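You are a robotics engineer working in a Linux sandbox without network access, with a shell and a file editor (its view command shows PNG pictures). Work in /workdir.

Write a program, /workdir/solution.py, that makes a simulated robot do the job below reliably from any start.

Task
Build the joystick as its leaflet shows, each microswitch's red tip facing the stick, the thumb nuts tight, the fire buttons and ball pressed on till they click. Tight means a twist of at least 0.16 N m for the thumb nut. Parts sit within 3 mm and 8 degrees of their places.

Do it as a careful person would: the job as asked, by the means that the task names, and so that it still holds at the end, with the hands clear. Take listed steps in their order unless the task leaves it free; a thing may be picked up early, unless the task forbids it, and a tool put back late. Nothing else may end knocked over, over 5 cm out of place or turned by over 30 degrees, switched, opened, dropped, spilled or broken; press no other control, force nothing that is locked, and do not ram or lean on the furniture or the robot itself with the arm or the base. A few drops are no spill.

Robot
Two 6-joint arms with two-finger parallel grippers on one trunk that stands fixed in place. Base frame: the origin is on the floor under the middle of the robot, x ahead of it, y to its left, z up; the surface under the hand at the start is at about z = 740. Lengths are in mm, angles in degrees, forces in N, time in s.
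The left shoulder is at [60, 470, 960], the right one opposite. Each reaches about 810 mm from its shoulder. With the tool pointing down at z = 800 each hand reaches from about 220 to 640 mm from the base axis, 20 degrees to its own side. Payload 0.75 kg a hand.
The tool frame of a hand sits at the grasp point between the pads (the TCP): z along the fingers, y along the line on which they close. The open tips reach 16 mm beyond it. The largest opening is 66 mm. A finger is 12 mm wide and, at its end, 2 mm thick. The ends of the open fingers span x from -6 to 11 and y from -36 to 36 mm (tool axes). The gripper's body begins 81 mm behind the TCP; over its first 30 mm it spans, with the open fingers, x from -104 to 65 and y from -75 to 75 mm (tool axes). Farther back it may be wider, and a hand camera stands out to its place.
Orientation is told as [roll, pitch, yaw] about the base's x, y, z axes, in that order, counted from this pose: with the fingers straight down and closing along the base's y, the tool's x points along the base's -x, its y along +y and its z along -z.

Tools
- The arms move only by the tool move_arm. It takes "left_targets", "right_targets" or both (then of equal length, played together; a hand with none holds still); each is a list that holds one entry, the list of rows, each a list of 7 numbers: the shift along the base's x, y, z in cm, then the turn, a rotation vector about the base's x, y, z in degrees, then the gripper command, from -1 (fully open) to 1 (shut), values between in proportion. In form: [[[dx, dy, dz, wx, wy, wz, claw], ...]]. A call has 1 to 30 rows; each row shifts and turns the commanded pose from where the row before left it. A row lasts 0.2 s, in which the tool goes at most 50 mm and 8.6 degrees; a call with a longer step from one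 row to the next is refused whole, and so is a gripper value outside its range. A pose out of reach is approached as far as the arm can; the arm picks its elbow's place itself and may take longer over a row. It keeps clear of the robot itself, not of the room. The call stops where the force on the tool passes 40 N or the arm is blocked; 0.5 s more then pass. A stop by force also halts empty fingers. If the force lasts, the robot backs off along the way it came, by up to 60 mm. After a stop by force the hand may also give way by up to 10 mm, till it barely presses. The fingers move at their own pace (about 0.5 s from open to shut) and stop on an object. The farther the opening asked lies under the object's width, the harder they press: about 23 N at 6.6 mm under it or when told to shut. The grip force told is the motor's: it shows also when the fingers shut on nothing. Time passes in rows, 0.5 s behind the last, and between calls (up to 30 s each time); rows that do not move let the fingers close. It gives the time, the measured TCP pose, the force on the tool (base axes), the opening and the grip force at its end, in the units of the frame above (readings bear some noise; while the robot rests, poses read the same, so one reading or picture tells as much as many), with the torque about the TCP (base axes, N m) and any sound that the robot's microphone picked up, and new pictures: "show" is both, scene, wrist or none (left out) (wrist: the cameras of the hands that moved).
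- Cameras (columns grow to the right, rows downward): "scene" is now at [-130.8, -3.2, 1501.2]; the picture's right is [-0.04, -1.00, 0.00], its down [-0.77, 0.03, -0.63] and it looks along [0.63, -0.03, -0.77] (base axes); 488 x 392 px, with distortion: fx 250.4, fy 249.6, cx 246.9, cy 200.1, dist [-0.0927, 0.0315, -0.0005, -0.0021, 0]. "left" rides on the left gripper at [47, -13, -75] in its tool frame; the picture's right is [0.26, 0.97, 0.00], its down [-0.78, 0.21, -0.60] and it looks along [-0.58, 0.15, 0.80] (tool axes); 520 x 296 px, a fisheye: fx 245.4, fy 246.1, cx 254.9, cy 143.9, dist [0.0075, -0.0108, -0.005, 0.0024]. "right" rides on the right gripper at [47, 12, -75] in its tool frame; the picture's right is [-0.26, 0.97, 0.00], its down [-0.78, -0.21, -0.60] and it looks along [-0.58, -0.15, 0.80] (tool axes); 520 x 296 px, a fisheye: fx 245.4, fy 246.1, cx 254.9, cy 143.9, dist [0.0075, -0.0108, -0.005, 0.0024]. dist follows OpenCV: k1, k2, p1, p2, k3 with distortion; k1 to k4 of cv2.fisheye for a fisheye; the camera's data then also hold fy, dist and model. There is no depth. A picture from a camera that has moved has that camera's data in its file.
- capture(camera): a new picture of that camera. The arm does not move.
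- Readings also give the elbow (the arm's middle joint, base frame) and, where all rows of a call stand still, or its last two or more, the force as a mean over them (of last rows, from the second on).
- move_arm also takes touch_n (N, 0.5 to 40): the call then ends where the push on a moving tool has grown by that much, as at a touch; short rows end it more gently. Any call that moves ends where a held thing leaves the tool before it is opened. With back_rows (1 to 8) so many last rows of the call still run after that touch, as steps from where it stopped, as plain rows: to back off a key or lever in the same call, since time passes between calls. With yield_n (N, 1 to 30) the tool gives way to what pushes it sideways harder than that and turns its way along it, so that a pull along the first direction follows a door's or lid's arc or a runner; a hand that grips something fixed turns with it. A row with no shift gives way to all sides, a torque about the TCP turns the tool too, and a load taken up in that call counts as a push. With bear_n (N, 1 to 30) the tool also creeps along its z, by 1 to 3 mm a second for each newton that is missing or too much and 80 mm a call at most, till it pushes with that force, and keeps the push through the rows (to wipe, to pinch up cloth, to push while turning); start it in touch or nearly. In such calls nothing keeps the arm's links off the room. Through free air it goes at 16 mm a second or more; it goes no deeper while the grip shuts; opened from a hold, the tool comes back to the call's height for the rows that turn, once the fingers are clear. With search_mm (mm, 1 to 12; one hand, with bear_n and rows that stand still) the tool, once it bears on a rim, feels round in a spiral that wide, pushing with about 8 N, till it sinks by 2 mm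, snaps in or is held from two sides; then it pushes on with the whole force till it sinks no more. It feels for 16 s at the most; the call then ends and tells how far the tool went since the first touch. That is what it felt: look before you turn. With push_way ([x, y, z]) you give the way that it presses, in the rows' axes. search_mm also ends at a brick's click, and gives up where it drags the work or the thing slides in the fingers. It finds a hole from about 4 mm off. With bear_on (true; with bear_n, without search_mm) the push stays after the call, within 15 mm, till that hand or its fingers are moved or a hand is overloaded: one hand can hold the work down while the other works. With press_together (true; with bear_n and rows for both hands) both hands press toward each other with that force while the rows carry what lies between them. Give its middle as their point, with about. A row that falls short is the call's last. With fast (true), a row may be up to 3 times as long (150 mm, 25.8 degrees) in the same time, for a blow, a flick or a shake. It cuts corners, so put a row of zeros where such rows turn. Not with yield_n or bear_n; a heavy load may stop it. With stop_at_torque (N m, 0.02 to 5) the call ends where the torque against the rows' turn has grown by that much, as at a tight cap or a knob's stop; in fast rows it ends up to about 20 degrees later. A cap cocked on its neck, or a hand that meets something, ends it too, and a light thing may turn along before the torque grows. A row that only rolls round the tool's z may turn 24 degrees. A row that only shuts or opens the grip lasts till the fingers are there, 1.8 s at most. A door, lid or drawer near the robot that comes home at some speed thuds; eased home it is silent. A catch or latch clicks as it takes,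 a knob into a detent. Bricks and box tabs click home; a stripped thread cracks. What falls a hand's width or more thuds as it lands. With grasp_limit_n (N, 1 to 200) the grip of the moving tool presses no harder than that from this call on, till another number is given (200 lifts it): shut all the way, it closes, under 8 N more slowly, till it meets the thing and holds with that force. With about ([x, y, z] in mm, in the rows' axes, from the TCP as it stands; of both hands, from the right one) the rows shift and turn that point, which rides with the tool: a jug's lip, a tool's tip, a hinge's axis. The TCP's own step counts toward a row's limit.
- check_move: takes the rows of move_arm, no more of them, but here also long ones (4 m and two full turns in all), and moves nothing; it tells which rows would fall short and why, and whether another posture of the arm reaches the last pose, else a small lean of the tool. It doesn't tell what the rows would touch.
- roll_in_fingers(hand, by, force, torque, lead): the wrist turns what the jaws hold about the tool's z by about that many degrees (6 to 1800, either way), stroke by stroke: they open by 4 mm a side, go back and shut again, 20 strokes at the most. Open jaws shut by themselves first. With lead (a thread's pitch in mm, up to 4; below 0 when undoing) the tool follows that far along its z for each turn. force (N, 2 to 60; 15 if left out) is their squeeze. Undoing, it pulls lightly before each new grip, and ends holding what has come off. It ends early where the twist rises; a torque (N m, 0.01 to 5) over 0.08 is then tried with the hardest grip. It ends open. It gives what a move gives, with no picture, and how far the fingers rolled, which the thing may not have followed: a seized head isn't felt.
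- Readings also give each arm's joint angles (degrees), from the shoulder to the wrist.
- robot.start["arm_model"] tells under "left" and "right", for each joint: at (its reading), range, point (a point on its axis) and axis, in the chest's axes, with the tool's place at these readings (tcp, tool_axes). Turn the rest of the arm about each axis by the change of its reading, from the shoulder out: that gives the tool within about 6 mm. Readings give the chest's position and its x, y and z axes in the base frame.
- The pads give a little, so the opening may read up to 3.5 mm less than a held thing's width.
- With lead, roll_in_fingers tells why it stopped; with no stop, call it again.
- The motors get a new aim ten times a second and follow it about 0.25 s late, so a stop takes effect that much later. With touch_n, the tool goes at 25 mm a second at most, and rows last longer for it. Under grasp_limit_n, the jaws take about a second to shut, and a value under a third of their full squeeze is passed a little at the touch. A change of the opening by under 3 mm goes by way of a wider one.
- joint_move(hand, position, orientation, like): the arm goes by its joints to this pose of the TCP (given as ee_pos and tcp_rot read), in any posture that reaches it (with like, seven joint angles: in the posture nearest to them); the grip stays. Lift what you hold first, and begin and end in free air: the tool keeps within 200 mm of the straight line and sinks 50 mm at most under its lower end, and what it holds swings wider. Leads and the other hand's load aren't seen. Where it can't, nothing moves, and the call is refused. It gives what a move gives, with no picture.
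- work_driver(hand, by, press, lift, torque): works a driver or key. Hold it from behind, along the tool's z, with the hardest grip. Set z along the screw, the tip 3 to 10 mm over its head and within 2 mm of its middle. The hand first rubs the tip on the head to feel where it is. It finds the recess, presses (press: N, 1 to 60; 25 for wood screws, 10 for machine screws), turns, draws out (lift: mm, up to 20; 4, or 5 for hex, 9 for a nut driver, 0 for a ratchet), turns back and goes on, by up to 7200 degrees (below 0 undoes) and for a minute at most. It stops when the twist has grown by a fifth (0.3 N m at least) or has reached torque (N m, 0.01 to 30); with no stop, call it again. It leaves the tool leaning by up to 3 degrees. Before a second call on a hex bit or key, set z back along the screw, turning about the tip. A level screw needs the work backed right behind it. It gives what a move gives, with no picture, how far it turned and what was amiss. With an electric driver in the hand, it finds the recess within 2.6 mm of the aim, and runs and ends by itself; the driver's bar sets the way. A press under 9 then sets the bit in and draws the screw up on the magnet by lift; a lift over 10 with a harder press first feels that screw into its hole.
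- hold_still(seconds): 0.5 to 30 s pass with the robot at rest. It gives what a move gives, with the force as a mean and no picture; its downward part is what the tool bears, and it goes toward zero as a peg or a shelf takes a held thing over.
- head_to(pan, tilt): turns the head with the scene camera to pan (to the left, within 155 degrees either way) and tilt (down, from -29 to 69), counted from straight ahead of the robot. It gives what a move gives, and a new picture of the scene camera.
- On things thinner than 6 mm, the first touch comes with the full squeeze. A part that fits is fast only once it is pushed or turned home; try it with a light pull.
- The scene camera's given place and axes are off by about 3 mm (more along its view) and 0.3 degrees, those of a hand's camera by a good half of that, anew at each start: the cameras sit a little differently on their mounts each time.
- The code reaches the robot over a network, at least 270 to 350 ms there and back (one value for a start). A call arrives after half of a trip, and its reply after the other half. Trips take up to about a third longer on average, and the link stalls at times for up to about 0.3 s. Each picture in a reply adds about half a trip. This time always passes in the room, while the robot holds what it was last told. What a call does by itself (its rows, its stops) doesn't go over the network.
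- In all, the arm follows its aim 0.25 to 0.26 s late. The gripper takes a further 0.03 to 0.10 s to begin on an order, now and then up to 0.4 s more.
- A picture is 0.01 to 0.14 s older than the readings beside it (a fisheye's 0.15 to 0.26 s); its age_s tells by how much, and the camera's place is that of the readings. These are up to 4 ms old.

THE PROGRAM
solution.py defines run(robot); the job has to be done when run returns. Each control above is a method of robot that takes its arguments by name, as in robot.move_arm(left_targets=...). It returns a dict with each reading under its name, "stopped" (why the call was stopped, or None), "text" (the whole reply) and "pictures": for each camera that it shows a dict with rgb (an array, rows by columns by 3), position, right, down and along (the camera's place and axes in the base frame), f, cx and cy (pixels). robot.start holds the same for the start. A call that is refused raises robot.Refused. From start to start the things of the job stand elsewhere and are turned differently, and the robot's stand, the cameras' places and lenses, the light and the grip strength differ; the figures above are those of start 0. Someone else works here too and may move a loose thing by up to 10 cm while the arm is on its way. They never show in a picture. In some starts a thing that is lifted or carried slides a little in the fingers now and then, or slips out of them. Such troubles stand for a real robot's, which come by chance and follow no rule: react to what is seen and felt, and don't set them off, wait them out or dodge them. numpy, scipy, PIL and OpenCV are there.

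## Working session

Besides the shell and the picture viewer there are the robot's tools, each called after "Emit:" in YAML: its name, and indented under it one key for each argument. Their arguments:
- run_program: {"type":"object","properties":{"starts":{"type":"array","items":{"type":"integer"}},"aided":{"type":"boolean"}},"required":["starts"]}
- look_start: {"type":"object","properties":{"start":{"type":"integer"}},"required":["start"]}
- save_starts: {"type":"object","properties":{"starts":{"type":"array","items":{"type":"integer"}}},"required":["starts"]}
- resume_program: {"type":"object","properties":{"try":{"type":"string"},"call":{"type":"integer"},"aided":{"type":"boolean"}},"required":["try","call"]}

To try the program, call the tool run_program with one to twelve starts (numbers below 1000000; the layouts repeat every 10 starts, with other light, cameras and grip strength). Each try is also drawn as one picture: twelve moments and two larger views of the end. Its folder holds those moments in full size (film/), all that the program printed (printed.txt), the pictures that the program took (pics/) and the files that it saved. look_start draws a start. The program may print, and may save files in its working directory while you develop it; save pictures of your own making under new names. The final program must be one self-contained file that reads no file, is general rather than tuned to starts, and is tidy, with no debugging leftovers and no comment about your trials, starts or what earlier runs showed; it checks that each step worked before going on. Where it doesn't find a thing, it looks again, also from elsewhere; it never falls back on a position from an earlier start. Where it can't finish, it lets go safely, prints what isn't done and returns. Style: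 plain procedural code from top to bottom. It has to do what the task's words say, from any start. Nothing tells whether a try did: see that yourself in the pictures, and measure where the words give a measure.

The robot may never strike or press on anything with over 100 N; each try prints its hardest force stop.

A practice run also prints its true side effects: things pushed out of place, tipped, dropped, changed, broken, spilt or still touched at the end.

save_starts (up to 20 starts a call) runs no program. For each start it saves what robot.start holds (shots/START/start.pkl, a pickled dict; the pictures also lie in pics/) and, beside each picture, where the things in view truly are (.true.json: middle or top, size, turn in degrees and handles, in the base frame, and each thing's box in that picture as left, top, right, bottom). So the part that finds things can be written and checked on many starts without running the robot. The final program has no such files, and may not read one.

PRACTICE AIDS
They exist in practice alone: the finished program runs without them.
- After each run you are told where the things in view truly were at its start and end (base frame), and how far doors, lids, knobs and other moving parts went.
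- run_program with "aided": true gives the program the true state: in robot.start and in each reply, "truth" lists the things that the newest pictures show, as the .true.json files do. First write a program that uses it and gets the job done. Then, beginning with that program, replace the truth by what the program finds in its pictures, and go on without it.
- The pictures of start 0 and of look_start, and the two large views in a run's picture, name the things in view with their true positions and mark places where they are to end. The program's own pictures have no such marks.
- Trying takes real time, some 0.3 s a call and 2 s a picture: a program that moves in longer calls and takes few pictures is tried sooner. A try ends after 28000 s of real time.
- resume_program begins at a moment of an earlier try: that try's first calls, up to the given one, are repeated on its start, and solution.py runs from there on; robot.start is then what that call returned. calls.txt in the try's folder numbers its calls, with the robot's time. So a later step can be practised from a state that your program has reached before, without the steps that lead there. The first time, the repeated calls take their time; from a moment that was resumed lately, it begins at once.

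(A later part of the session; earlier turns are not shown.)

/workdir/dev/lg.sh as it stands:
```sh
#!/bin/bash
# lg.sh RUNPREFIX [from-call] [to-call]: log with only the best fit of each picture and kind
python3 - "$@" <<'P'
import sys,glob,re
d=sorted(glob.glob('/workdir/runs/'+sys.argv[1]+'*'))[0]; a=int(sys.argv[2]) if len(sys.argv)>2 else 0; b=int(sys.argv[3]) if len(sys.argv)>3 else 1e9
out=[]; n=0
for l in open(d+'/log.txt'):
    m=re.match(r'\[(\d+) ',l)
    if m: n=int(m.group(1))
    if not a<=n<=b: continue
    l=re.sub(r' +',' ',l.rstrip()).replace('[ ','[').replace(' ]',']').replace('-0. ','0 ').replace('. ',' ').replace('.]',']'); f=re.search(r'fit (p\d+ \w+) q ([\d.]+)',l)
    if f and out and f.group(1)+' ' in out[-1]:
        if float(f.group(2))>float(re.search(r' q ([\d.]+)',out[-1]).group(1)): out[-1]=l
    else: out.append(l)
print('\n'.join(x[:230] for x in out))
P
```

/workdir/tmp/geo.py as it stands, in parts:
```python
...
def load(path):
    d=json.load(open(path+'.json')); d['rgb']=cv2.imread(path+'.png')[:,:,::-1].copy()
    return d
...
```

Emit:
resume_program:
  try: "035_start8"
  call: 733
  aided: true

```text
start 8: the program ran to its end; ended at 3302 s after 799 calls; force stops 33, the hardest at 50 N; side effects: none; picture: runs/036_start8/film.png
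truly, at the start (base frame, mm): joystick case middle [430.0, 142.0, 765.0], turned 15.0 degrees; centring bush middle [591.0, 205.0, 746.0], turned 50.0 degrees; microswitch middle [646.0, 222.0, 745.0], turned 170.0 degrees; microswitch middle [487.0, 357.0, 745.0], turned -160.0 degrees; microswitch middle [407.0, 321.0, 745.0], turned -109.0 degrees; microswitch middle [419.0, 514.0, 745.0], turned -97.0 degrees; stick shaft middle [640.0, 346.0, 788.0], turned -56.0 degrees; gate plate middle [607.0, 324.0, 761.0], turned -56.0 degrees; joystick cover middle [593.0, -184.0, 747.0], turned -92.0 degrees; dust washer middle [449.0, -224.0, 745.0], turned -133.0 degrees; thumb nut middle [538.0, -27.0, 747.0], turned -54.0 degrees; fire button middle [403.0, -129.0, 754.0], turned 141.0 degrees; thumb nut middle [582.0, 107.0, 747.0], turned -131.0 degrees; fire button middle [375.0, 26.0, 754.0], turned 135.0 degrees; ball top middle [469.0, -141.0, 756.0], turned -98.0 degrees; eight keycap middle [480.0, -318.0, 746.0], turned -105.0 degrees
truly, at the end (base frame, mm): joystick case middle [273.0, -74.0, 765.0], turned -98.0 degrees; stick shaft middle [274.0, -57.0, 788.0], turned 145.0 degrees; gate plate middle [275.0, -56.0, 774.0], turned -98.0 degrees; joystick cover middle [273.0, -73.0, 787.0], turned -98.0 degrees; dust washer middle [449.0, -224.0, 745.0], turned -133.0 degrees; thumb nut middle [284.0, 4.0, 791.0], turned -40.0 degrees; fire button middle [403.0, -129.0, 754.0], turned 141.0 degrees; thumb nut middle [261.0, -152.0, 791.0], turned 81.0 degrees; fire button middle [240.0, -113.0, 781.0], turned -67.0 degrees; ball top middle [469.0, -141.0, 756.0], turned -98.0 degrees; eight keycap middle [480.0, -318.0, 746.0], turned -105.0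 degrees; plus keycap middle [483.0, -372.0, 746.0], turned -68.0 degrees; seven keycap middle [535.0, -318.0, 746.0], turned -114.0 degrees; one keycap middle [534.0, -369.0, 746.0], turned -96.0 degrees; five keycap middle [483.0, -427.0, 746.0], turned -65.0 degrees; two keycap middle [591.0, -317.0, 746.0], turned -93.0 degrees
Trying again, as the case is not where it was.
Trying again, as the button does not sit as it should.
Trying again, as the button does not sit as it should.
Trying again, as the button does not sit as it should.
Trying again, as the button does not sit as it should.
Trying again, as the button does not sit as it should.
Trying again, as the button does not sit as it should.
Trying again, as the button does not sit as it should.
```

```bash
cd /workdir; dev/lg.sh 036 | grep -vE "fit p|settle|CHECKP|SURVEY" | cut -c1-190
```

```text
[739 1556] examine left case [604.3 326.6 740 0 124.6] None [([269.0, -55.0, 765.0], -91.0, 0)]
[741 1563] examine left case [305.4 567 740 0 180] None [([269.0, -55.0, 765.0], -91.0, 0)]
[748 1585] examine right case [260.2 -75.6 740 0 89.1] [267.2 -59.4 740 0 -91.3] [([269.0, -55.0, 765.0], -91.0, 0)]
[752 1599] examine left nut [586.4 107.4 740 0 18.4] [581.8 99.2 740 0 18.6] [([582.0, 107.0, 747.0], -131.0, 0)]
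[752 1599] TAKE left nut cost 1.9 tilt 24 at [581.8 99.2 740 0 -41.4] q [-34 -22 47 -4 41 10] to [425 -45 740 0 -80]
[760 1617] taken, width 22.80 force [0.0, 0.0, -7.1]
[760 1617] LAY [425 -45 740 0 -80]
[769 1641] examine right nut [432.9 -35.9 740 0 180] [425.5 -42.1 740 0 -179.9] [([428.0, -35.0, 747.0], -170.0, 0)]
[769 1641] TAKE right nut cost 0.0 tilt 0 at [425.5 -42.1 740 0 -164.9] q [50 -22 44 0 68 -146]
[777 1661] taken, width 22.50 force [-0.7, -0.3, -6.9]
[779 1667] ENTER nut right [79 0 44 0 -90] err [-1.2 -0.9 16] in hand [0 -0.4 21.3] q [59 -58 98 0 50 -120]
[782 1672] lined [-1.7 1.3 11.8] 1
[783 1674] at [0.2 0.1 4.7] F [-3 -4 2]
[784 1681] at [0.5 -1.4 2.3] F [1 0 10]
[784 1681] IN [0.5 -1.4 2.3]
[795 1702] NUT 1.46 22.70 true [-0.4 0 13] yaw 126 tilt 0 case [270.0, -55.0] -91.00
[796 1714] roll 220.00 0.16
[807 1735] NUT 0.58 22.80 true [-0.8 0 12] yaw -91 tilt 0 case [269.0, -57.0] -92.00
[808 1746] roll 220.00 0.16
[819 1767] NUT 0.32 22.20 true [-1.5 0.1 12] yaw 51 tilt 0 case [270.0, -61.0] -94.00
[820 1777] roll 220.00 0.12
[831 1799] NUT -0.12 22.90 true [-0.2 -0.6 11] yaw -167 tilt 0 case [270.0, -64.0] -96.00
[832 1809] roll 220.00 0.09
[843 1830] NUT -0.33 22.80 true [-0.2 -0.6 11] yaw -26 tilt 0 case [270.0, -64.0] -96.00
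[844 1840] roll 220.00 0.04
[855 1861] NUT -1.02 22.20 true [-0.2 -0.6 10] yaw 113 tilt 0 case [270.0, -65.0] -96.00
[856 1870] roll 220.00 0.11
[867 1890] NUT -1.99 22.60 true [0.7 0.5 9] yaw -106 tilt 0 case [270.0, -65.0] -96.00
[868 1900] roll 220.00 0.13
[878 1920] NUT -3.05 22.80 true [0.3 0.6 9] yaw 37 tilt 0 case [270.0, -66.0] -97.00
[879 1930] roll 220.00 0.17
[890 1951] NUT -3.38 22.20 true [-1.1 0.6 8] yaw 179 tilt 0 case [269.0, -68.0] -98.00
[891 1963] roll 220.00 0.14
[902 1984] NUT -4.15 22.60 true [-0.7 0.1 8] yaw -42 tilt 0 case [268.0, -72.0] -100.00
[903 1986] CALL move_arm {'stop_at_torque': 0.1} stopped: stopped in row 5 (right hand): the torque grew by the amount asked; the commanded pose is now the measured one | stopped in row 5 (r
[903 1986] roll 220.00 None
[912 2000] NUT -3.04 22.40 true [-0.1 0.8 7] yaw -70 tilt 0 case [271.0, -75.0] -98.00
[913 2002] roll 6 0.08
[914 2005] roll 6 0.13
[915 2007] roll 6 0.15
[916 2009] roll 6 0.24
[917 2012] roll 6 0.36
[923 2020] TROUBLE the case is not where it was @ lose_case < see_case < see_fitted < bring_home < build_in < persist
[927 2033] examine left case [604.3 326.8 740 0 124.8] None [([271.0, -76.0, 765.0], -98.0, 0)]
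[929 2040] examine left case [308.3 567 740 0 0] None [([271.0, -76.0, 765.0], -98.0, 0)]
[936 2062] examine right case [267.7 -80.2 740 0 84.7] [268.7 -80.3 740 0 -98.7] [([271.0, -76.0, 765.0], -98.0, 0)]
[946 2086] NUT -2.11 22.70 true [1 -0.1 7] yaw -91 tilt 0 case [271.0, -76.0] -98.00
[947 2088] roll 6 0.11
[948 2090] roll 6 0.04
[949 2092] roll 6 0.19
[950 2095] roll 6 0.33
[956 2103] FITTED nut [1.5 0.5 -3.5 0.2 0.6 0] true [-0.3 -0.1 7] yaw -91 tilt 0 case [271.0, -76.0] -99.00
[956 2103] DONE nut
[960 2117] examine left button [379.3 26.7 740 0 180] [374 20.5 740 0 -180] [([375.0, 26.0, 754.0], 135.0, 0)]
[960 2117] TAKE right button cost 0.1 tilt 8 at [374 20.5 740 0 -165] q [60 -24 46 -6 63 -133]
[968 2140] taken, width 20.00 force [4.2, 8.8, -5.9]
[971 2151] ENTER button right [44 -27 26.5 0 90] err [-0.9 1.7 28.3] in hand [-0.1 -0.2 41.2] q [59 -56 94 8 57 63]
[973 2154] lined [-2.1 0.9 24.1] 0
[974 2157] at [1.2 -1 15.6] F [-2 -5 3]
[975 2158] at [-0.3 0.2 11.4] F [-5 -11 2]
[976 2160] at [-0.5 -0.2 4.4] F [2 1 6]
[977 2162] at [-0.5 -0.3 -1] F [3 1 6]
[977 2162] IN [-0.5 -0.3 -1]
[978 2163] BEAR 8 [-1.3 -4 15.6] [44.1 -27.3 49.5] clicks 0
[979 2165] BEAR 14 [-1.5 -2.5 26.4] [44.1 -27.3 49.3] clicks 0
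[980 2168] BEAR 20 [-0.1 -4.2 30.7] [44.1 -27.4 49.2] clicks 0
[981 2171] BEAR 26 [-1.1 -4.4 35.2] [44.1 -27.4 49.1] clicks 0
[982 2174] CALL move_arm {} stopped: stopped in row 12 (right hand): the force on the tool passed its limit at 40 N (the readings are from after the stop); the commanded pose is now the meas
[982 2174] BEAR 30 [-1.7 -2 1.9] [44.3 -27.1 49.6] clicks 0
[988 2183] FITTED button [0 -0.1 -1.5 0.2 1.2 0] true [-0.3 0.8 14.5] yaw -61 tilt 0 case [271.0, -77.0] -98.00
[992 2191] BEAR 8 [-0.7 -1.5 15.8] [44.7 -26.8 55.1] clicks 0
[993 2193] BEAR 14 [-2.7 -5.8 17.6] [44.9 -26.9 55.1] clicks 0
[994 2195] BEAR 20 [1 0 29.9] [44.8 -26.9 54.9] clicks 0
[995 2198] BEAR 26 [-1.1 -3.1 35.4] [44.8 -27 54.7] clicks 0
[996 2202] CALL move_arm {} stopped: stopped in row 12 (right hand): the force on the tool passed its limit at 41 N (the readings are from after the stop); the commanded pose is now the meas
[996 2202] BEAR 30 [-1.1 -2 1] [44.8 -26.4 55.5] clicks 0
[999 2207] FITTED button [1 -0.3 -3.7 -0.2 0.5 0] true [-0.1 -0.2 14.5] yaw -61 tilt 0 case [271.0, -76.0] -98.00
[1006 2218] BEAR 8 [-1.2 1.9 17.1] [46.2 -26.1 54.4] clicks 0
[1007 2220] BEAR 14 [-1.5 -1 25.6] [46.1 -26.1 54.2] clicks 0
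[1008 2223] BEAR 20 [0.7 3.1 30.9] [46.1 -26.2 54.1] clicks 0
[1009 2226] BEAR 26 [-3.1 -3.8 33.2] [46.1 -26.2 54] clicks 0
[1010 2230] CALL move_arm {} stopped: stopped in row 12 (right hand): the force on the tool passed its limit at 43 N (the readings are from after the stop); the commanded pose is now the mea
[1010 2230] BEAR 30 [-0.1 -1.7 1.2] [47.3 -25.1 54.9] clicks 0
[1013 2235] FITTED button [1 -0.2 -3.6 0 0.3 0] true [-0.1 -0.2 14.5] yaw -61 tilt 0 case [271.0, -76.0] -98.00
[1020 2247] BEAR 8 [-0.4 0.2 17.9] [43.1 -25.5 54.4] clicks 0
[1021 2249] BEAR 14 [-4.3 -8.7 20] [43.2 -25.6 54.4] clicks 0
[1022 2251] BEAR 20 [-0.9 -0.6 29] [43.1 -25.6 54.2] clicks 0
[1023 2254] BEAR 26 [-2 -0.6 34.3] [43.1 -25.7 54.1] clicks 0
[1024 2258] BEAR 30 [-2.7 -3.9 36.6] [43.1 -25.7 54] clicks 0
[1027 2263] FITTED button [0.7 0 -2.8 0.1 0.5 0] true [-0.1 -0.2 14.5] yaw -61 tilt 0 case [271.0, -76.0] -98.00
[1031 2271] BEAR 8 [-2.2 -2.5 16.6] [44 -25.5 54.6] clicks 0
[1032 2273] BEAR 14 [0.7 2.9 25.2] [44 -25.5 54.5] clicks 0
[1033 2275] BEAR 20 [-0.6 -1 28.7] [44.1 -25.7 54.4] clicks 0
[1034 2278] BEAR 26 [-3.9 -6.8 34] [44 -25.7 54.3] clicks 0
[1035 2282] CALL move_arm {} stopped: stopped in row 12 (right hand): the force on the tool passed its limit at 42 N (the readings are from after the stop); the commanded pose is now the mea
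[1035 2282] BEAR 30 [-0.4 -1.2 0.9] [44.2 -25.2 55.1] clicks 0
[1038 2286] FITTED button [1 -0.3 -3.6 -0.2 0.4 0] true [-0.3 0.8 14.5] yaw -61 tilt 0 case [271.0, -76.0] -98.00
[1046 2300] BEAR 8 [3 6.8 20.2] [45.4 -25.2 54.4] clicks 0
[1047 2302] BEAR 14 [1.5 4.2 23.3] [45.5 -25.4 54.3] clicks 0
[1048 2304] BEAR 20 [1.7 5.3 29] [45.7 -25.4 54.1] clicks 0
[1049 2307] CALL move_arm {} stopped: stopped in row 10 (right hand): the force on the tool passed its limit at 41 N (the readings are from after the stop); the commanded pose is now the mea
[1049 2307] BEAR 26 [-0.5 -2.4 0.6] [45.6 -24.9 55] clicks 0
[1050 2310] BEAR 30 [3.7 9.9 29.9] [45.6 -25.3 54.1] clicks 0
[1051 2313] TROUBLE the button does not sit as it should @ bring_home < build_in < persist
[1056 2325] FITTED button [-0.1 -0.1 -1.4 0.3 1 0] true [0.7 0.9 14.5] yaw -60 tilt 0 case [271.0, -76.0] -98.00
[1063 2338] BEAR 8 [-0.2 -3.3 13.7] [42.9 -28.4 54.8] clicks 0
[1064 2340] BEAR 14 [1.5 0.2 23.5] [42.9 -28.5 54.7] clicks 0
[1065 2342] BEAR 20 [3.2 3.2 31.6] [42.8 -28.6 54.5] clicks 0
[1066 2346] CALL move_arm {} stopped: stopped in row 10 (right hand): the force on the tool passed its limit at 42 N (the readings are from after the stop); the commanded pose is now the mea
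[1066 2346] BEAR 26 [-0.8 -1 1.4] [42.9 -28.2 55.2] clicks 0
[1067 2348] BEAR 30 [2.9 3.6 30.8] [43 -28.5 54.7] clicks 0
[1070 2353] FITTED button [1.4 -0.3 -4.3 0.2 0.1 0] true [0.7 0.9 14.5] yaw -60 tilt 0 case [271.0, -76.0] -98.00
[1076 2364] BEAR 8 [1.9 3.3 17.1] [46.3 -26.2 53.8] clicks 0
[1077 2366] BEAR 14 [2.6 5.4 25.3] [46.2 -26.1 53.7] clicks 0
[1078 2368] BEAR 20 [-1 -3 26.6] [46.2 -26.2 53.6] clicks 0
[1079 2371] BEAR 26 [0.1 1.6 36.3] [46.2 -26.3 53.5] clicks 0
[1080 2374] CALL move_arm {} stopped: stopped in row 12 (right hand): the force on the tool passed its limit at 44 N (the readings are from after the stop); the commanded pose is now the mea
[1080 2374] BEAR 30 [-0.1 -1 0.9] [47.3 -25.7 54.4] clicks 0
[1083 2379] FITTED button [0.9 -0.1 -3.1 -0.1 0.6 0] true [0.7 0.9 14.5] yaw -60 tilt 0 case [271.0, -76.0] -98.00
[1091 2392] BEAR 8 [-3 -6.5 15.3] [43.7 -25.9 54.5] clicks 0
[1092 2394] BEAR 14 [1.2 3.5 25] [43.6 -25.9 54.3] clicks 0
[1093 2397] BEAR 20 [-0.5 -0.4 28.9] [43.7 -25.9 54.2] clicks 0
[1094 2400] BEAR 26 [-1.6 -2.8 34.6] [43.6 -26.1 54] clicks 0
[1095 2403] CALL move_arm {} stopped: stopped in row 12 (right hand): the force on the tool passed its limit at 40 N (the readings are from after the stop); the commanded pose is now the mea
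[1095 2403] BEAR 30 [-1.4 -4.6 7.7] [46.2 -25.1 55.1] clicks 0
[1098 2408] FITTED button [1 -0.3 -3.7 -0.1 0.5 0] true [-0.3 0.8 14.5] yaw -60 tilt 0 case [272.0, -76.0] -98.00
[1106 2421] BEAR 8 [1.4 -2 19.4] [43.4 -26.5 54.4] clicks 0
[1107 2423] BEAR 14 [-0.6 -2.6 29.5] [43.4 -26.5 54.2] clicks 0
[1108 2426] BEAR 20 [0.9 1.6 31] [43.4 -26.7 54.2] clicks 0
[1109 2429] CALL move_arm {} stopped: stopped in row 10 (right hand): the force on the tool passed its limit at 45 N (the readings are from after the stop); the commanded pose is now the mea
[1109 2429] BEAR 26 [-0.3 -2.2 1.6] [42.6 -26.6 54.9] clicks 0
[1110 2431] BEAR 30 [3 6.7 33.8] [42.4 -26.7 54.1] clicks 0
[1113 2437] FITTED button [0.9 -0.3 -3.4 -0.1 0.4 0] true [-0.3 0.8 14.5] yaw -60 tilt 0 case [272.0, -76.0] -98.00
[1121 2450] BEAR 8 [0.4 -2.2 15.6] [43.3 -25.5 54.5] clicks 0
[1122 2452] BEAR 14 [0.6 0.2 22] [43.2 -25.6 54.4] clicks 0
[1123 2454] BEAR 20 [-0.8 -4.8 27.6] [43.2 -25.8 54.2] clicks 0
[1124 2457] BEAR 26 [2.8 1.4 36.1] [43.1 -25.6 54] clicks 0
[1125 2461] CALL move_arm {} stopped: stopped in row 12 (right hand): the force on the tool passed its limit at 40 N (the readings are from after the stop); the commanded pose is now the mea
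[1125 2461] BEAR 30 [0.4 -2.3 2.2] [43.6 -25.3 54.9] clicks 0
[1126 2463] TROUBLE the button does not sit as it should @ bring_home < build_in < persist
[1131 2475] FITTED button [-0.2 0.1 -1.3 0.8 1.3 0] true [-0.1 -0.2 14.5] yaw -60 tilt 0 case [272.0, -75.0] -98.00
[1138 2486] BEAR 8 [3.1 5.1 15.4] [43.2 -27 55] clicks 0
[1139 2488] BEAR 14 [-0.1 0.6 18.5] [43.3 -27.2 54.9] clicks 0
[1140 2491] BEAR 20 [-2.7 -4.5 23.8] [43.2 -27.2 54.8] clicks 0
[1141 2494] BEAR 26 [-1.3 -3.3 30] [43.2 -27.3 54.7] clicks 0
[1142 2497] BEAR 30 [-2.1 -3.1 37.6] [43.4 -27.4 54.4] clicks 0
[1145 2503] FITTED button [0.8 -0.1 -3.2 0.2 0.5 0] true [-0.1 -0.2 14.5] yaw -60 tilt 0 case [272.0, -75.0] -98.00
[1153 2516] BEAR 8 [0.3 -0.7 16.4] [44.3 -27.1 54.8] clicks 0
[1154 2518] BEAR 14 [-0.3 -3.4 22.2] [44.3 -27.2 54.7] clicks 0
[1155 2520] BEAR 20 [3 5.7 34.8] [44.3 -27.3 54.4] clicks 0
[1156 2524] CALL move_arm {} stopped: stopped in row 10 (right hand): the force on the tool passed its limit at 42 N (the readings are from after the stop); the commanded pose is now the mea
[1156 2524] BEAR 26 [-1 -2.9 2.2] [45 -26.7 55.3] clicks 0
[1157 2526] BEAR 30 [1.4 0 33.4] [42.2 -27 54.3] clicks 0
[1160 2532] FITTED button [0.7 -0.3 -3.3 0.3 0.7 0] true [-0.1 -0.2 14.5] yaw -60 tilt 0 case [272.0, -75.0] -98.00
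[1166 2542] BEAR 8 [-0.9 -3.4 13.7] [43.7 -26.6 54.4] clicks 0
[1167 2544] BEAR 14 [-1.1 -5.8 18.6] [43.7 -26.7 54.3] clicks 0
[1168 2547] BEAR 20 [-0.1 -1.8 26.2] [43.8 -26.7 54.5] clicks 0
[1169 2550] BEAR 26 [1.3 -0.2 35.2] [43.7 -26.8 54.5] clicks 0
[1170 2553] BEAR 30 [2.6 3.2 40.1] [43.7 -26.9 54.3] clicks 0
[1171 2554] CALL move_arm {} stopped: stopped in row 1 (right hand): the force on the tool passed its limit at 40 N (the readings are from after the stop); the commanded pose is now the meas
[1174 2558] FITTED button [-0.3 0.1 -1.7 0.8 1.3 0] true [-0.3 0.8 14.5] yaw -60 tilt 0 case [272.0, -75.0] -98.00
[1178 2566] BEAR 8 [-2.4 -3 15.7] [44.5 -26.9 54.4] clicks 0
[1179 2568] BEAR 14 [1.1 1.7 26.1] [44.4 -26.9 54.3] clicks 0
[1180 2571] BEAR 20 [2.3 1.9 33.6] [44.4 -27.1 54.2] clicks 0
[1181 2573] BEAR 26 [1.9 4.6 37.5] [44.4 -27.1 54] clicks 0
[1182 2577] CALL move_arm {} stopped: stopped in row 12 (right hand): the force on the tool passed its limit at 42 N (the readings are from after the stop); the commanded pose is now the mea
[1182 2577] BEAR 30 [-0.6 -0.6 1] [43.7 -26.9 54.8] clicks 0
[1185 2582] FITTED button [0.7 -0.2 -3.2 0.1 0.6 0] true [-0.3 0.8 14.5] yaw -60 tilt 0 case [272.0, -76.0] -98.00
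[1191 2592] BEAR 8 [-0.1 0.5 18.3] [45.4 -25.7 54.3] clicks 0
[1192 2594] BEAR 14 [-2.3 -5.3 22.5] [45.4 -25.8 54.1] clicks 0
[1193 2596] BEAR 20 [1.7 1.3 28.2] [45.4 -25.8 54] clicks 0
[1194 2599] BEAR 26 [-2.5 -5.1 35.3] [45.2 -25.9 53.7] clicks 0
[1195 2602] BEAR 30 [-1.4 -2.2 37.9] [45.3 -26 53.6] clicks 0
[1196 2605] TROUBLE the button does not sit as it should @ bring_home < build_in < persist
[1201 2617] FITTED button [-0.1 0 -1.2 0.4 1.1 0] true [-0.3 0.8 14.5] yaw -59 tilt 0 case [272.0, -76.0] -98.00
[1205 2625] BEAR 8 [-1.6 -4 13] [44 -26.9 54.7] clicks 0
[1206 2627] BEAR 14 [3.3 2.1 21.4] [44 -26.9 54.6] clicks 0
[1207 2629] BEAR 20 [-2.2 -6.4 26.5] [44 -27 54.5] clicks 0
[1208 2632] BEAR 26 [1.5 1.7 34.1] [44.1 -27.2 54.5] clicks 0
[1209 2636] CALL move_arm {} stopped: stopped in row 12 (right hand): the force on the tool passed its limit at 40 N (the readings are from after the stop); the commanded pose is now the mea
[1209 2636] BEAR 30 [-1.2 -1.5 1.5] [45.1 -26.3 55.3] clicks 0
[1212 2640] FITTED button [1 -0.4 -3.7 -0.2 0.5 0] true [-0.1 -0.2 14.5] yaw -59 tilt 0 case [272.0, -75.0] -98.00
[1217 2650] BEAR 8 [-3.9 -2.5 13.1] [44 -24.3 54.3] clicks 0
[1218 2652] BEAR 14 [0.9 3.4 23.9] [43.9 -24.3 54.1] clicks 0
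[1219 2654] BEAR 20 [-1.1 -0.2 26.6] [43.8 -24.4 54] clicks 0
[1220 2657] BEAR 26 [-0.4 0.9 36.1] [43.8 -24.5 53.9] clicks 0
[1221 2661] CALL move_arm {} stopped: stopped in row 12 (right hand): the force on the tool passed its limit at 41 N (the readings are from after the stop); the commanded pose is now the mea
[1221 2661] BEAR 30 [-0.8 -2.4 1.5] [44.3 -23.9 54.6] clicks 0
[1224 2666] FITTED button [0.6 -0.2 -2.8 0 0.6 0] true [-0.3 0.8 14.5] yaw -59 tilt 0 case [272.0, -75.0] -98.00
[1229 2674] BEAR 8 [-1.4 -1.1 16] [43.7 -25.8 54.5] clicks 0
[1230 2676] BEAR 14 [2.7 4.2 29.9] [43.6 -25.8 54.3] clicks 0
[1231 2679] BEAR 20 [0.2 -0.3 32] [43.7 -25.9 54.2] clicks 0
[1232 2682] CALL move_arm {} stopped: stopped in row 10 (right hand): the force on the tool passed its limit at 42 N (the readings are from after the stop); the commanded pose is now the mea
[1232 2682] BEAR 26 [-0.5 -2.2 1.4] [43 -25.7 55.2] clicks 0
[1233 2684] BEAR 30 [0.8 2.8 30.2] [42.8 -26 54.5] clicks 0
[1236 2690] FITTED button [0.7 -0.2 -3 0.3 0.5 0] true [-0.3 0.8 14.5] yaw -59 tilt 0 case [272.0, -75.0] -98.00
[1240 2698] BEAR 8 [-0.3 -0.6 16.5] [44.4 -26.3 54.6] clicks 0
[1241 2700] BEAR 14 [1.5 4.3 27.1] [44.3 -26.3 54.5] clicks 0
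[1242 2702] BEAR 20 [3.1 4.4 30.9] [44.3 -26.4 54.4] clicks 0
[1243 2705] BEAR 26 [1.8 4.8 35.1] [44.3 -26.6 54.3] clicks 0
[1244 2708] CALL move_arm {} stopped: stopped in row 12 (right hand): the force on the tool passed its limit at 42 N (the readings are from after the stop); the commanded pose is now the mea
[1244 2708] BEAR 30 [-0.9 -1.2 2.3] [44.3 -26.1 55.1] clicks 0
[1247 2713] FITTED button [0.9 -0.3 -3.2 -0.2 0.3 0] true [-0.3 0.8 14.5] yaw -59 tilt 0 case [272.0, -75.0] -98.00
[1254 2725] BEAR 8 [1.9 1.1 12.6] [42.9 -25.2 54.3] clicks 0
[1255 2727] BEAR 14 [1.5 4.4 22.9] [42.8 -25.3 54.1] clicks 0
[1256 2730] BEAR 20 [1.7 1.6 27.1] [42.8 -25.3 54] clicks 0
[1257 2732] BEAR 26 [2.9 3.6 35.4] [42.7 -25.5 53.9] clicks 0
[1258 2736] BEAR 30 [-1 -1.3 34.5] [42.8 -25.5 53.8] clicks 0
[1259 2739] TROUBLE the button does not sit as it should @ bring_home < build_in < persist
[1264 2751] FITTED button [-0.1 0.1 -1 0.7 0.9 -0] true [-0.3 0.8 14.5] yaw -59 tilt 0 case [272.0, -75.0] -98.00
[1269 2760] BEAR 8 [0.5 6.2 13.9] [45.3 -26 55] clicks 0
[1270 2762] BEAR 14 [-4 -3 17.9] [45.3 -26.1 54.9] clicks 0
[1271 2764] BEAR 20 [0.9 5.6 28.3] [45.3 -26.1 54.8] clicks 0
[1272 2767] BEAR 26 [0.3 2.3 36.2] [45.2 -26.2 54.6] clicks 0
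[1273 2771] BEAR 30 [-5 -6.2 37.4] [45.3 -26.2 54.6] clicks 0
[1276 2776] FITTED button [0.6 0 -2.4 -0.2 0.4 0] true [-0.3 0.8 14.5] yaw -59 tilt 0 case [272.0, -75.0] -98.00
[1280 2783] BEAR 8 [-0.8 1.9 17.3] [44.3 -25.9 54.7] clicks 0
[1281 2785] BEAR 14 [2.9 4.9 26.3] [44.2 -26 54.6] clicks 0
[1282 2788] BEAR 20 [-0.7 1.7 27.8] [44.2 -26 54.4] clicks 0
[1283 2791] BEAR 26 [0.3 2.4 35.7] [44.2 -26.1 54.3] clicks 0
[1284 2794] CALL move_arm {} stopped: stopped in row 12 (right hand): the force on the tool passed its limit at 48 N (the readings are from after the stop); the commanded pose is now the mea
[1284 2794] BEAR 30 [-0.7 -3.3 5] [44.2 -25.8 55] clicks 0
[1287 2799] FITTED button [0.8 -0.2 -3.1 0.1 0.1 0] true [-0.3 0.8 14.5] yaw -59 tilt 0 case [272.0, -75.0] -98.00
[1293 2809] BEAR 8 [-2.4 -2.1 14] [44.9 -26.4 54.6] clicks 0
[1294 2811] BEAR 14 [0.8 3.9 22.8] [45 -26.5 54.5] clicks 0
[1295 2814] BEAR 20 [-2.2 -1.3 28.7] [44.8 -26.5 54.3] clicks 0
[1296 2816] BEAR 26 [1.8 3.7 39.4] [44.8 -26.6 54.1] clicks 0
[1297 2820] CALL move_arm {} stopped: stopped in row 12 (right hand): the force on the tool passed its limit at 40 N (the readings are from after the stop); the commanded pose is now the mea
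[1297 2820] BEAR 30 [0 0.3 2.3] [45 -25.8 54.9] clicks 0
[1300 2825] FITTED button [0.6 -0.1 -2.8 0.1 0.5 0] true [-0.3 0.8 14.5] yaw -59 tilt 0 case [272.0, -75.0] -98.00
[1305 2833] BEAR 8 [-1.9 -1.4 16.3] [43.6 -25.3 54.7] clicks 0
[1306 2836] BEAR 14 [3.9 8.7 21.9] [43.6 -25.3 54.6] clicks 0
[1307 2838] BEAR 20 [-0.4 -0.3 26.5] [43.6 -25.4 54.5] clicks 0
[1308 2841] BEAR 26 [-1.3 -2.9 32.6] [43.5 -25.5 54.3] clicks 0
[1309 2844] BEAR 30 [-2.9 -4.3 36.6] [43.6 -25.5 54.2] clicks 0
[1312 2850] FITTED button [0.7 0 -3.1 0.1 0.6 0] true [-0.3 0.8 14.5] yaw -59 tilt 0 case [272.0, -75.0] -98.00
[1319 2861] BEAR 8 [-4.7 -6.6 16.9] [43 -25.3 54.5] clicks 0
[1320 2863] BEAR 14 [-0.2 -1.1 25.5] [42.9 -25.4 54.3] clicks 0
[1321 2866] BEAR 20 [-1.4 -1.5 32.2] [42.9 -25.5 54.2] clicks 0
[1322 2869] CALL move_arm {} stopped: stopped in row 10 (right hand): the force on the tool passed its limit at 41 N (the readings are from after the stop); the commanded pose is now the mea
[1322 2869] BEAR 26 [-0.9 -0.1 1] [42.9 -25.2 54.7] clicks 0
[1323 2872] BEAR 30 [-2.3 -1.9 35.1] [41.9 -25 54.2] clicks 0
[1324 2875] TROUBLE the button does not sit as it should @ bring_home < build_in < persist
[1329 2886] FITTED button [-0.1 -0.1 -1.5 0.4 1.4 0] true [-0.3 0.8 14.5] yaw -59 tilt 0 case [272.0, -75.0] -98.00
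[1336 2898] BEAR 8 [1.4 3.6 17.1] [45 -26.4 54.7] clicks 0
[1337 2900] BEAR 14 [-2 -2 21.2] [45 -26.5 54.6] clicks 0
[1338 2903] BEAR 20 [-2.8 -2.8 25.1] [45 -26.6 54.5] clicks 0
[1339 2906] BEAR 26 [0.6 1.5 37.4] [44.9 -26.6 54.3] clicks 0
[1340 2909] CALL move_arm {} stopped: stopped in row 12 (right hand): the force on the tool passed its limit at 40 N (the readings are from after the stop); the commanded pose is now the mea
[1340 2909] BEAR 30 [-0.4 -2.1 2.1] [45.6 -25.8 55.4] clicks 0
[1343 2914] FITTED button [0.8 -0.2 -3.3 -0.1 0.5 0] true [-0.3 0.8 14.5] yaw -59 tilt 0 case [272.0, -75.0] -98.00
[1351 2927] BEAR 8 [-3.5 -4.2 17.7] [42.4 -25.4 54.6] clicks 0
[1352 2929] BEAR 14 [-2.6 -3.4 24.1] [42.4 -25.5 54.5] clicks 0
[1353 2932] BEAR 20 [-2.9 -6.4 30.2] [42.3 -25.5 54.3] clicks 0
[1354 2935] BEAR 26 [-2.3 -3.7 34.1] [42.3 -25.6 54.2] clicks 0
[1355 2938] CALL move_arm {} stopped: stopped in row 12 (right hand): the force on the tool passed its limit at 40 N (the readings are from after the stop); the commanded pose is now the mea
[1355 2938] BEAR 30 [-0.5 -1.3 0.7] [42.2 -25.1 54.9] clicks 0
[1358 2943] FITTED button [0.2 -0.1 -2 0.3 0.9 0] true [0.7 0.9 14.5] yaw -59 tilt 0 case [272.0, -75.0] -98.00
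[1366 2956] BEAR 8 [2.5 3.2 15.1] [45.2 -27.7 55.1] clicks 0
[1367 2958] BEAR 14 [3.9 6.3 24.8] [45.2 -27.8 54.9] clicks 0
[1368 2961] BEAR 20 [4 5.6 29.1] [45.1 -27.8 54.8] clicks 0
[1369 2964] BEAR 26 [1.7 2.9 37.4] [45.1 -27.9 54.6] clicks 0
[1370 2967] BEAR 30 [1.5 1.2 37.8] [45 -28 54.5] clicks 0
[1373 2972] FITTED button [0.5 -0.1 -2.6 0 0.9 -0] true [0.7 0.9 14.5] yaw -59 tilt 0 case [272.0, -75.0] -98.00
[1378 2981] BEAR 8 [4.1 8.7 20.1] [46 -27.2 54.6] clicks 0
[1379 2983] BEAR 14 [2.4 5.4 23.6] [46.1 -27.3 54.5] clicks 0
[1380 2986] BEAR 20 [2.7 6.6 29.2] [46.1 -27.4 54.5] clicks 0
[1381 2989] CALL move_arm {} stopped: stopped in row 10 (right hand): the force on the tool passed its limit at 40 N (the readings are from after the stop); the commanded pose is now the mea
[1381 2989] BEAR 26 [-0.5 -1.1 1.9] [46.7 -26.5 55] clicks 0
[1382 2992] CALL move_arm {} stopped: stopped in row 8 (right hand): the force on the tool passed its limit at 50 N (the readings are from after the stop); the commanded pose is now the meas
[1382 2992] BEAR 30 [-1.7 -2.8 4.4] [44.7 -25.9 54.9] clicks 0
[1385 2996] FITTED button [0.8 -0.3 -3.1 -0.2 0.4 0] true [0.7 0.9 14.5] yaw -59 tilt 0 case [272.0, -75.0] -98.00
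[1390 3005] BEAR 8 [-2.7 -3.1 16.1] [43.9 -25.8 54.2] clicks 0
[1391 3008] BEAR 14 [4.4 8.8 22.9] [43.9 -25.8 54.1] clicks 0
[1392 3010] BEAR 20 [3.2 7.2 30.1] [43.9 -25.8 54] clicks 0
[1393 3013] BEAR 26 [-1.1 -1.3 31.8] [43.9 -26 53.9] clicks 0
[1394 3016] CALL move_arm {} stopped: stopped in row 12 (right hand): the force on the tool passed its limit at 44 N (the readings are from after the stop); the commanded pose is now the mea
[1394 3016] BEAR 30 [-1.1 -1.3 2.1] [44 -25.5 54.6] clicks 0
[1395 3019] TROUBLE the button does not sit as it should @ bring_home < build_in < persist
[1400 3030] FITTED button [-0.1 -0.1 -1.3 0 0.9 0] true [0.7 0.9 14.5] yaw -59 tilt 0 case [272.0, -75.0] -98.00
[1408 3044] BEAR 8 [-4.9 -8.5 14.4] [44.5 -26.4 55.1] clicks 0
[1409 3046] BEAR 14 [-0.8 -2.4 22.6] [44.4 -26.5 54.9] clicks 0
[1410 3048] BEAR 20 [-2.6 -4.9 28.3] [44.3 -26.5 54.8] clicks 0
[1411 3051] BEAR 26 [-0.6 -1.4 37] [44.2 -26.6 54.7] clicks 0
[1412 3054] CALL move_arm {} stopped: stopped in row 12 (right hand): the force on the tool passed its limit at 45 N (the readings are from after the stop); the commanded pose is now the mea
[1412 3054] BEAR 30 [-0.6 -1.3 2.5] [44.5 -25.6 55.5] clicks 0
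[1415 3059] FITTED button [0.7 -0.3 -3.1 0.2 0.6 0] true [0.9 -0.1 14.5] yaw -59 tilt 0 case [272.0, -74.0] -98.00
[1419 3067] BEAR 8 [0.3 1.6 12.1] [44.9 -25 54.2] clicks 0
[1420 3069] BEAR 14 [-1 -2 18] [44.9 -25.2 54.1] clicks 0
[1421 3071] BEAR 20 [3 4.2 29.9] [44.8 -25.1 53.9] clicks 0
[1422 3074] BEAR 26 [-1.1 -0.5 32.3] [44.8 -25.1 53.8] clicks 0
[1423 3077] BEAR 30 [-4.2 -7.2 33.7] [44.8 -25.3 53.7] clicks 0
[1426 3083] FITTED button [0.8 -0.1 -2.7 -0.1 0.3 0] true [0.7 0.9 14.5] yaw -59 tilt 0 case [272.0, -75.0] -98.00
[1430 3090] BEAR 8 [-2.6 -1.3 15.5] [43.8 -25.8 54.7] clicks 0
[1431 3092] BEAR 14 [0.5 1.4 21.2] [43.8 -25.9 54.6] clicks 0
[1432 3095] BEAR 20 [3 5.4 31.2] [43.8 -26 54.5] clicks 0
[1433 3098] CALL move_arm {} stopped: stopped in row 10 (right hand): the force on the tool passed its limit at 43 N (the readings are from after the stop); the commanded pose is now the mea
[1433 3098] BEAR 26 [-1.6 -2.4 1.8] [44.1 -25.5 55.2] clicks 0
[1434 3101] BEAR 30 [-2.6 -7 34.2] [40.8 -25.6 54.3] clicks 0
[1437 3106] FITTED button [0.8 -0.3 -2.9 0.4 0.3 0] true [0.7 0.9 14.5] yaw -59 tilt 0 case [272.0, -75.0] -98.00
[1442 3115] BEAR 8 [-0.1 1 14.1] [45.7 -26.8 54.5] clicks 0
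[1443 3118] BEAR 14 [4.1 7.4 24.1] [45.7 -26.8 54.3] clicks 0
[1444 3120] BEAR 20 [0.7 1.6 25.7] [45.7 -26.9 54.3] clicks 0
[1445 3123] BEAR 26 [2.6 4.2 35.4] [45.6 -27.1 54.2] clicks 0
[1446 3126] CALL move_arm {} stopped: stopped in row 12 (right hand): the force on the tool passed its limit at 40 N (the readings are from after the stop); the commanded pose is now the mea
[1446 3126] BEAR 30 [-0.8 -1.9 1.7] [45.7 -26.5 54.9] clicks 0
[1449 3131] FITTED button [0.7 -0.2 -3 0.3 0.5 0] true [0.7 0.9 14.5] yaw -59 tilt 0 case [272.0, -74.0] -98.00
[1456 3143] BEAR 8 [0.3 0 14.2] [44.5 -26 54.8] clicks 0
[1457 3145] BEAR 14 [-3.3 -4.3 16] [44.5 -26.1 54.7] clicks 0
[1458 3148] BEAR 20 [0.7 1.8 28.1] [44.4 -26.1 54.5] clicks 0
[1459 3150] BEAR 26 [1.3 1.6 36.1] [44.4 -26.2 54.3] clicks 0
[1460 3154] CALL move_arm {} stopped: stopped in row 12 (right hand): the force on the tool passed its limit at 42 N (the readings are from after the stop); the commanded pose is now the mea
[1460 3154] BEAR 30 [-1.5 -1.2 1.7] [44.8 -25.7 55.1] clicks 0
[1461 3156] TROUBLE the button does not sit as it should @ bring_home < build_in < persist
[1466 3168] FITTED button [0.1 0 -1.7 0.2 1 0] true [0.7 0.9 14.5] yaw -59 tilt 0 case [272.0, -74.0] -98.00
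[1473 3180] BEAR 8 [-0.1 -3.5 16.3] [46.2 -28 55.1] clicks 0
[1474 3182] BEAR 14 [0.4 -0.3 23.8] [46.2 -28.1 54.9] clicks 0
[1475 3185] BEAR 20 [1.4 1.5 30.2] [46.3 -28.2 54.8] clicks 0
[1476 3188] CALL move_arm {} stopped: stopped in row 10 (right hand): the force on the tool passed its limit at 40 N (the readings are from after the stop); the commanded pose is now the mea
[1476 3188] BEAR 26 [0.1 -1 2] [46.9 -27.6 55.6] clicks 0
[1477 3191] BEAR 30 [1.3 2.2 29.5] [46.2 -28.7 54.7] clicks 0
[1480 3196] FITTED button [0.8 -0.2 -3 0.1 0.4 0] true [0.7 0.9 14.5] yaw -59 tilt 0 case [272.0, -74.0] -98.00
[1488 3209] BEAR 8 [0.1 0 16.2] [45.3 -26.9 54.2] clicks 0
[1489 3211] BEAR 14 [0.5 1.2 23] [45.2 -26.8 54.1] clicks 0
[1490 3214] BEAR 20 [-1.2 -4.3 28.1] [45.2 -27 54] clicks 0
[1491 3216] BEAR 26 [2 4.1 36.1] [45.2 -27.1 54.1] clicks 0
[1492 3220] CALL move_arm {} stopped: stopped in row 12 (right hand): the force on the tool passed its limit at 48 N (the readings are from after the stop); the commanded pose is now the mea
[1492 3220] BEAR 30 [-0.8 -2.3 2.5] [46.2 -26.5 54.8] clicks 0
[1495 3225] FITTED button [0.8 -0.3 -3.1 0 0.5 0] true [-0.3 0.8 14.5] yaw -60 tilt 0 case [273.0, -74.0] -98.00
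[1502 3237] BEAR 8 [-2.4 -8.2 11.8] [42.3 -26.4 54.5] clicks 0
[1503 3239] BEAR 14 [-1.6 -5.9 18.2] [42.2 -26.5 54.4] clicks 0
[1504 3241] BEAR 20 [0.2 -3.6 29.3] [42.1 -26.5 54.3] clicks 0
[1505 3244] BEAR 26 [-2.1 -5.7 31.7] [42.1 -26.7 54.2] clicks 0
[1506 3248] BEAR 30 [-2.9 -7.5 35.1] [42 -26.7 54.1] clicks 0
[1509 3253] FITTED button [0.8 -0.2 -3 0.3 0.4 0] true [0.7 0.9 14.5] yaw -60 tilt 0 case [272.0, -74.0] -98.00
[1515 3264] BEAR 8 [-1.9 -5.3 14.8] [42.8 -25.8 54.4] clicks 0
[1516 3266] BEAR 14 [-0.4 1.9 23.7] [42.9 -25.9 54.3] clicks 0
[1517 3268] BEAR 20 [-1.2 -4.5 28.9] [42.8 -25.9 54.2] clicks 0
[1518 3271] BEAR 26 [-1.5 -2.6 38] [42.7 -26 54.1] clicks 0
[1519 3274] CALL move_arm {} stopped: stopped in row 12 (right hand): the force on the tool passed its limit at 43 N (the readings are from after the stop); the commanded pose is now the mea
[1519 3274] BEAR 30 [0 -1.6 0.6] [43.3 -25.5 54.8] clicks 0
[1522 3279] FITTED button [0.7 -0.3 -3.2 0 0.5 0] true [-0.3 0.8 14.5] yaw -59 tilt 0 case [273.0, -74.0] -98.00
[1527 3288] BEAR 8 [-1.8 -1.3 13.8] [46.5 -26.3 54.3] clicks 0
[1528 3290] BEAR 14 [1.2 3.5 24.4] [46.5 -26.3 54.2] clicks 0
[1529 3293] BEAR 20 [-2.1 -0.2 29.8] [46.5 -26.3 54.1] clicks 0
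[1530 3296] BEAR 26 [-1.7 0.9 36.3] [46.4 -26.4 53.9] clicks 0
[1531 3299] CALL move_arm {} stopped: stopped in row 12 (right hand): the force on the tool passed its limit at 43 N (the readings are from after the stop); the commanded pose is now the mea
[1531 3299] BEAR 30 [0.2 -1.7 1.4] [47.6 -25.2 54.8] clicks 0
[1532 3301] Traceback (most recent call last):
 File "solution.py", line 1857, in run
 for kind in ('nut', 'button', 'washer', 'ball'): persist(build_in, kind)
 ~~~~~~~^^^^^^^^^^^^^^^^
 File "solution.py", line 1734, in persist
 raise trouble or Trouble("a step does not come to an end")
 File "solution.py", line 1728, in persist
 if action(*arguments):
 ~~~~~~^^^^^^^^^^^^
 File "solution.py", line 1690, in build_in
 bring_home(now["unchecked"]["hand"])
 ~~~~~~~~~~^^^^^^^^^^^^^^^^^^^^^^^^^^
 File "solution.py", line 1801, in g
 r = f(*a, **k)
 File "solution.py", line 1632, in bring_home
 raise Trouble(f"the {kind} does not sit as it should")
<run_path>.Trouble: the button does not sit as it should
```

```bash
cd /workdir && sed -n '975,980p' runs/036_start8/calls.txt; grep -il -E "click|heard|sound|thud" runs/*/log.txt runs/*/printed.txt runs/*/calls.txt | head -20; grep -h -i -o -E ".{60}(heard|sound|thud|microph).{80}" runs/*/log.txt runs/*/printed.txt | head -5; python3 - <<'E'
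import pickle
s=pickle.load(open('/workdir/runs/036_start8/cp_home_button_985.pkl','rb')) if 0 else None
import glob
f=sorted(glob.glob('/workdir/runs/036_start8/cp_*'));print([x[-25:] for x in f][:12])
r=pickle.load(open([x for x in f if 'home_button' in x][0],'rb'))['now']['reply'];print([k for k in r]); print(r['text'][-700:])
E
ls tmp/*leaf* pics 2>/dev/null | head
```

```text
975 2158.3 s move_arm
976 2160.0 s move_arm
977 2161.7 s move_arm
978 2163.4 s move_arm
979 2165.4 s move_arm
980 2167.9 s move_arm
runs/036_start8/log.txt
['tart8/cp_done_nut_956.pkl', '8/cp_home_button_1053.pkl', '8/cp_home_button_1128.pkl', '8/cp_home_button_1198.pkl', '8/cp_home_button_1261.pkl', '8/cp_home_button_1326.pkl', '8/cp_home_button_1397.pkl', '8/cp_home_button_1463.pkl', 't8/cp_home_button_985.pkl', 'tart8/cp_home_nut_787.pkl', 'tart8/cp_home_nut_938.pkl', 'rt8/cp_put_button_968.pkl']
['stopped', 'text', 'time_s', 'left_ee_pos', 'left_tcp_rot', 'left_contact_force', 'left_mean force', 'left_wrist_torque', 'left_gripper_width', 'left_grip_force', 'left_joint angles', 'left_elbow', 'right_ee_pos', 'right_tcp_rot', 'right_contact_force', 'right_mean force', 'right_wrist_torque', 'right_gripper_width', 'right_grip_force', 'right_joint angles', 'right_elbow', "right joints allow a turn about the tool's z of", 'chest position', 'chest axes', 'head pan, tilt', 'truth', 'pictures', 'arm_model', 'taken', "left joints allow a turn about the tool's z of", 'stopped in row 5 (right hand)', 'heard', 'stops so far', 'stopped in row 12 (right hand)', 'stopped in row 10 (right hand)']
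taken
pics:
```

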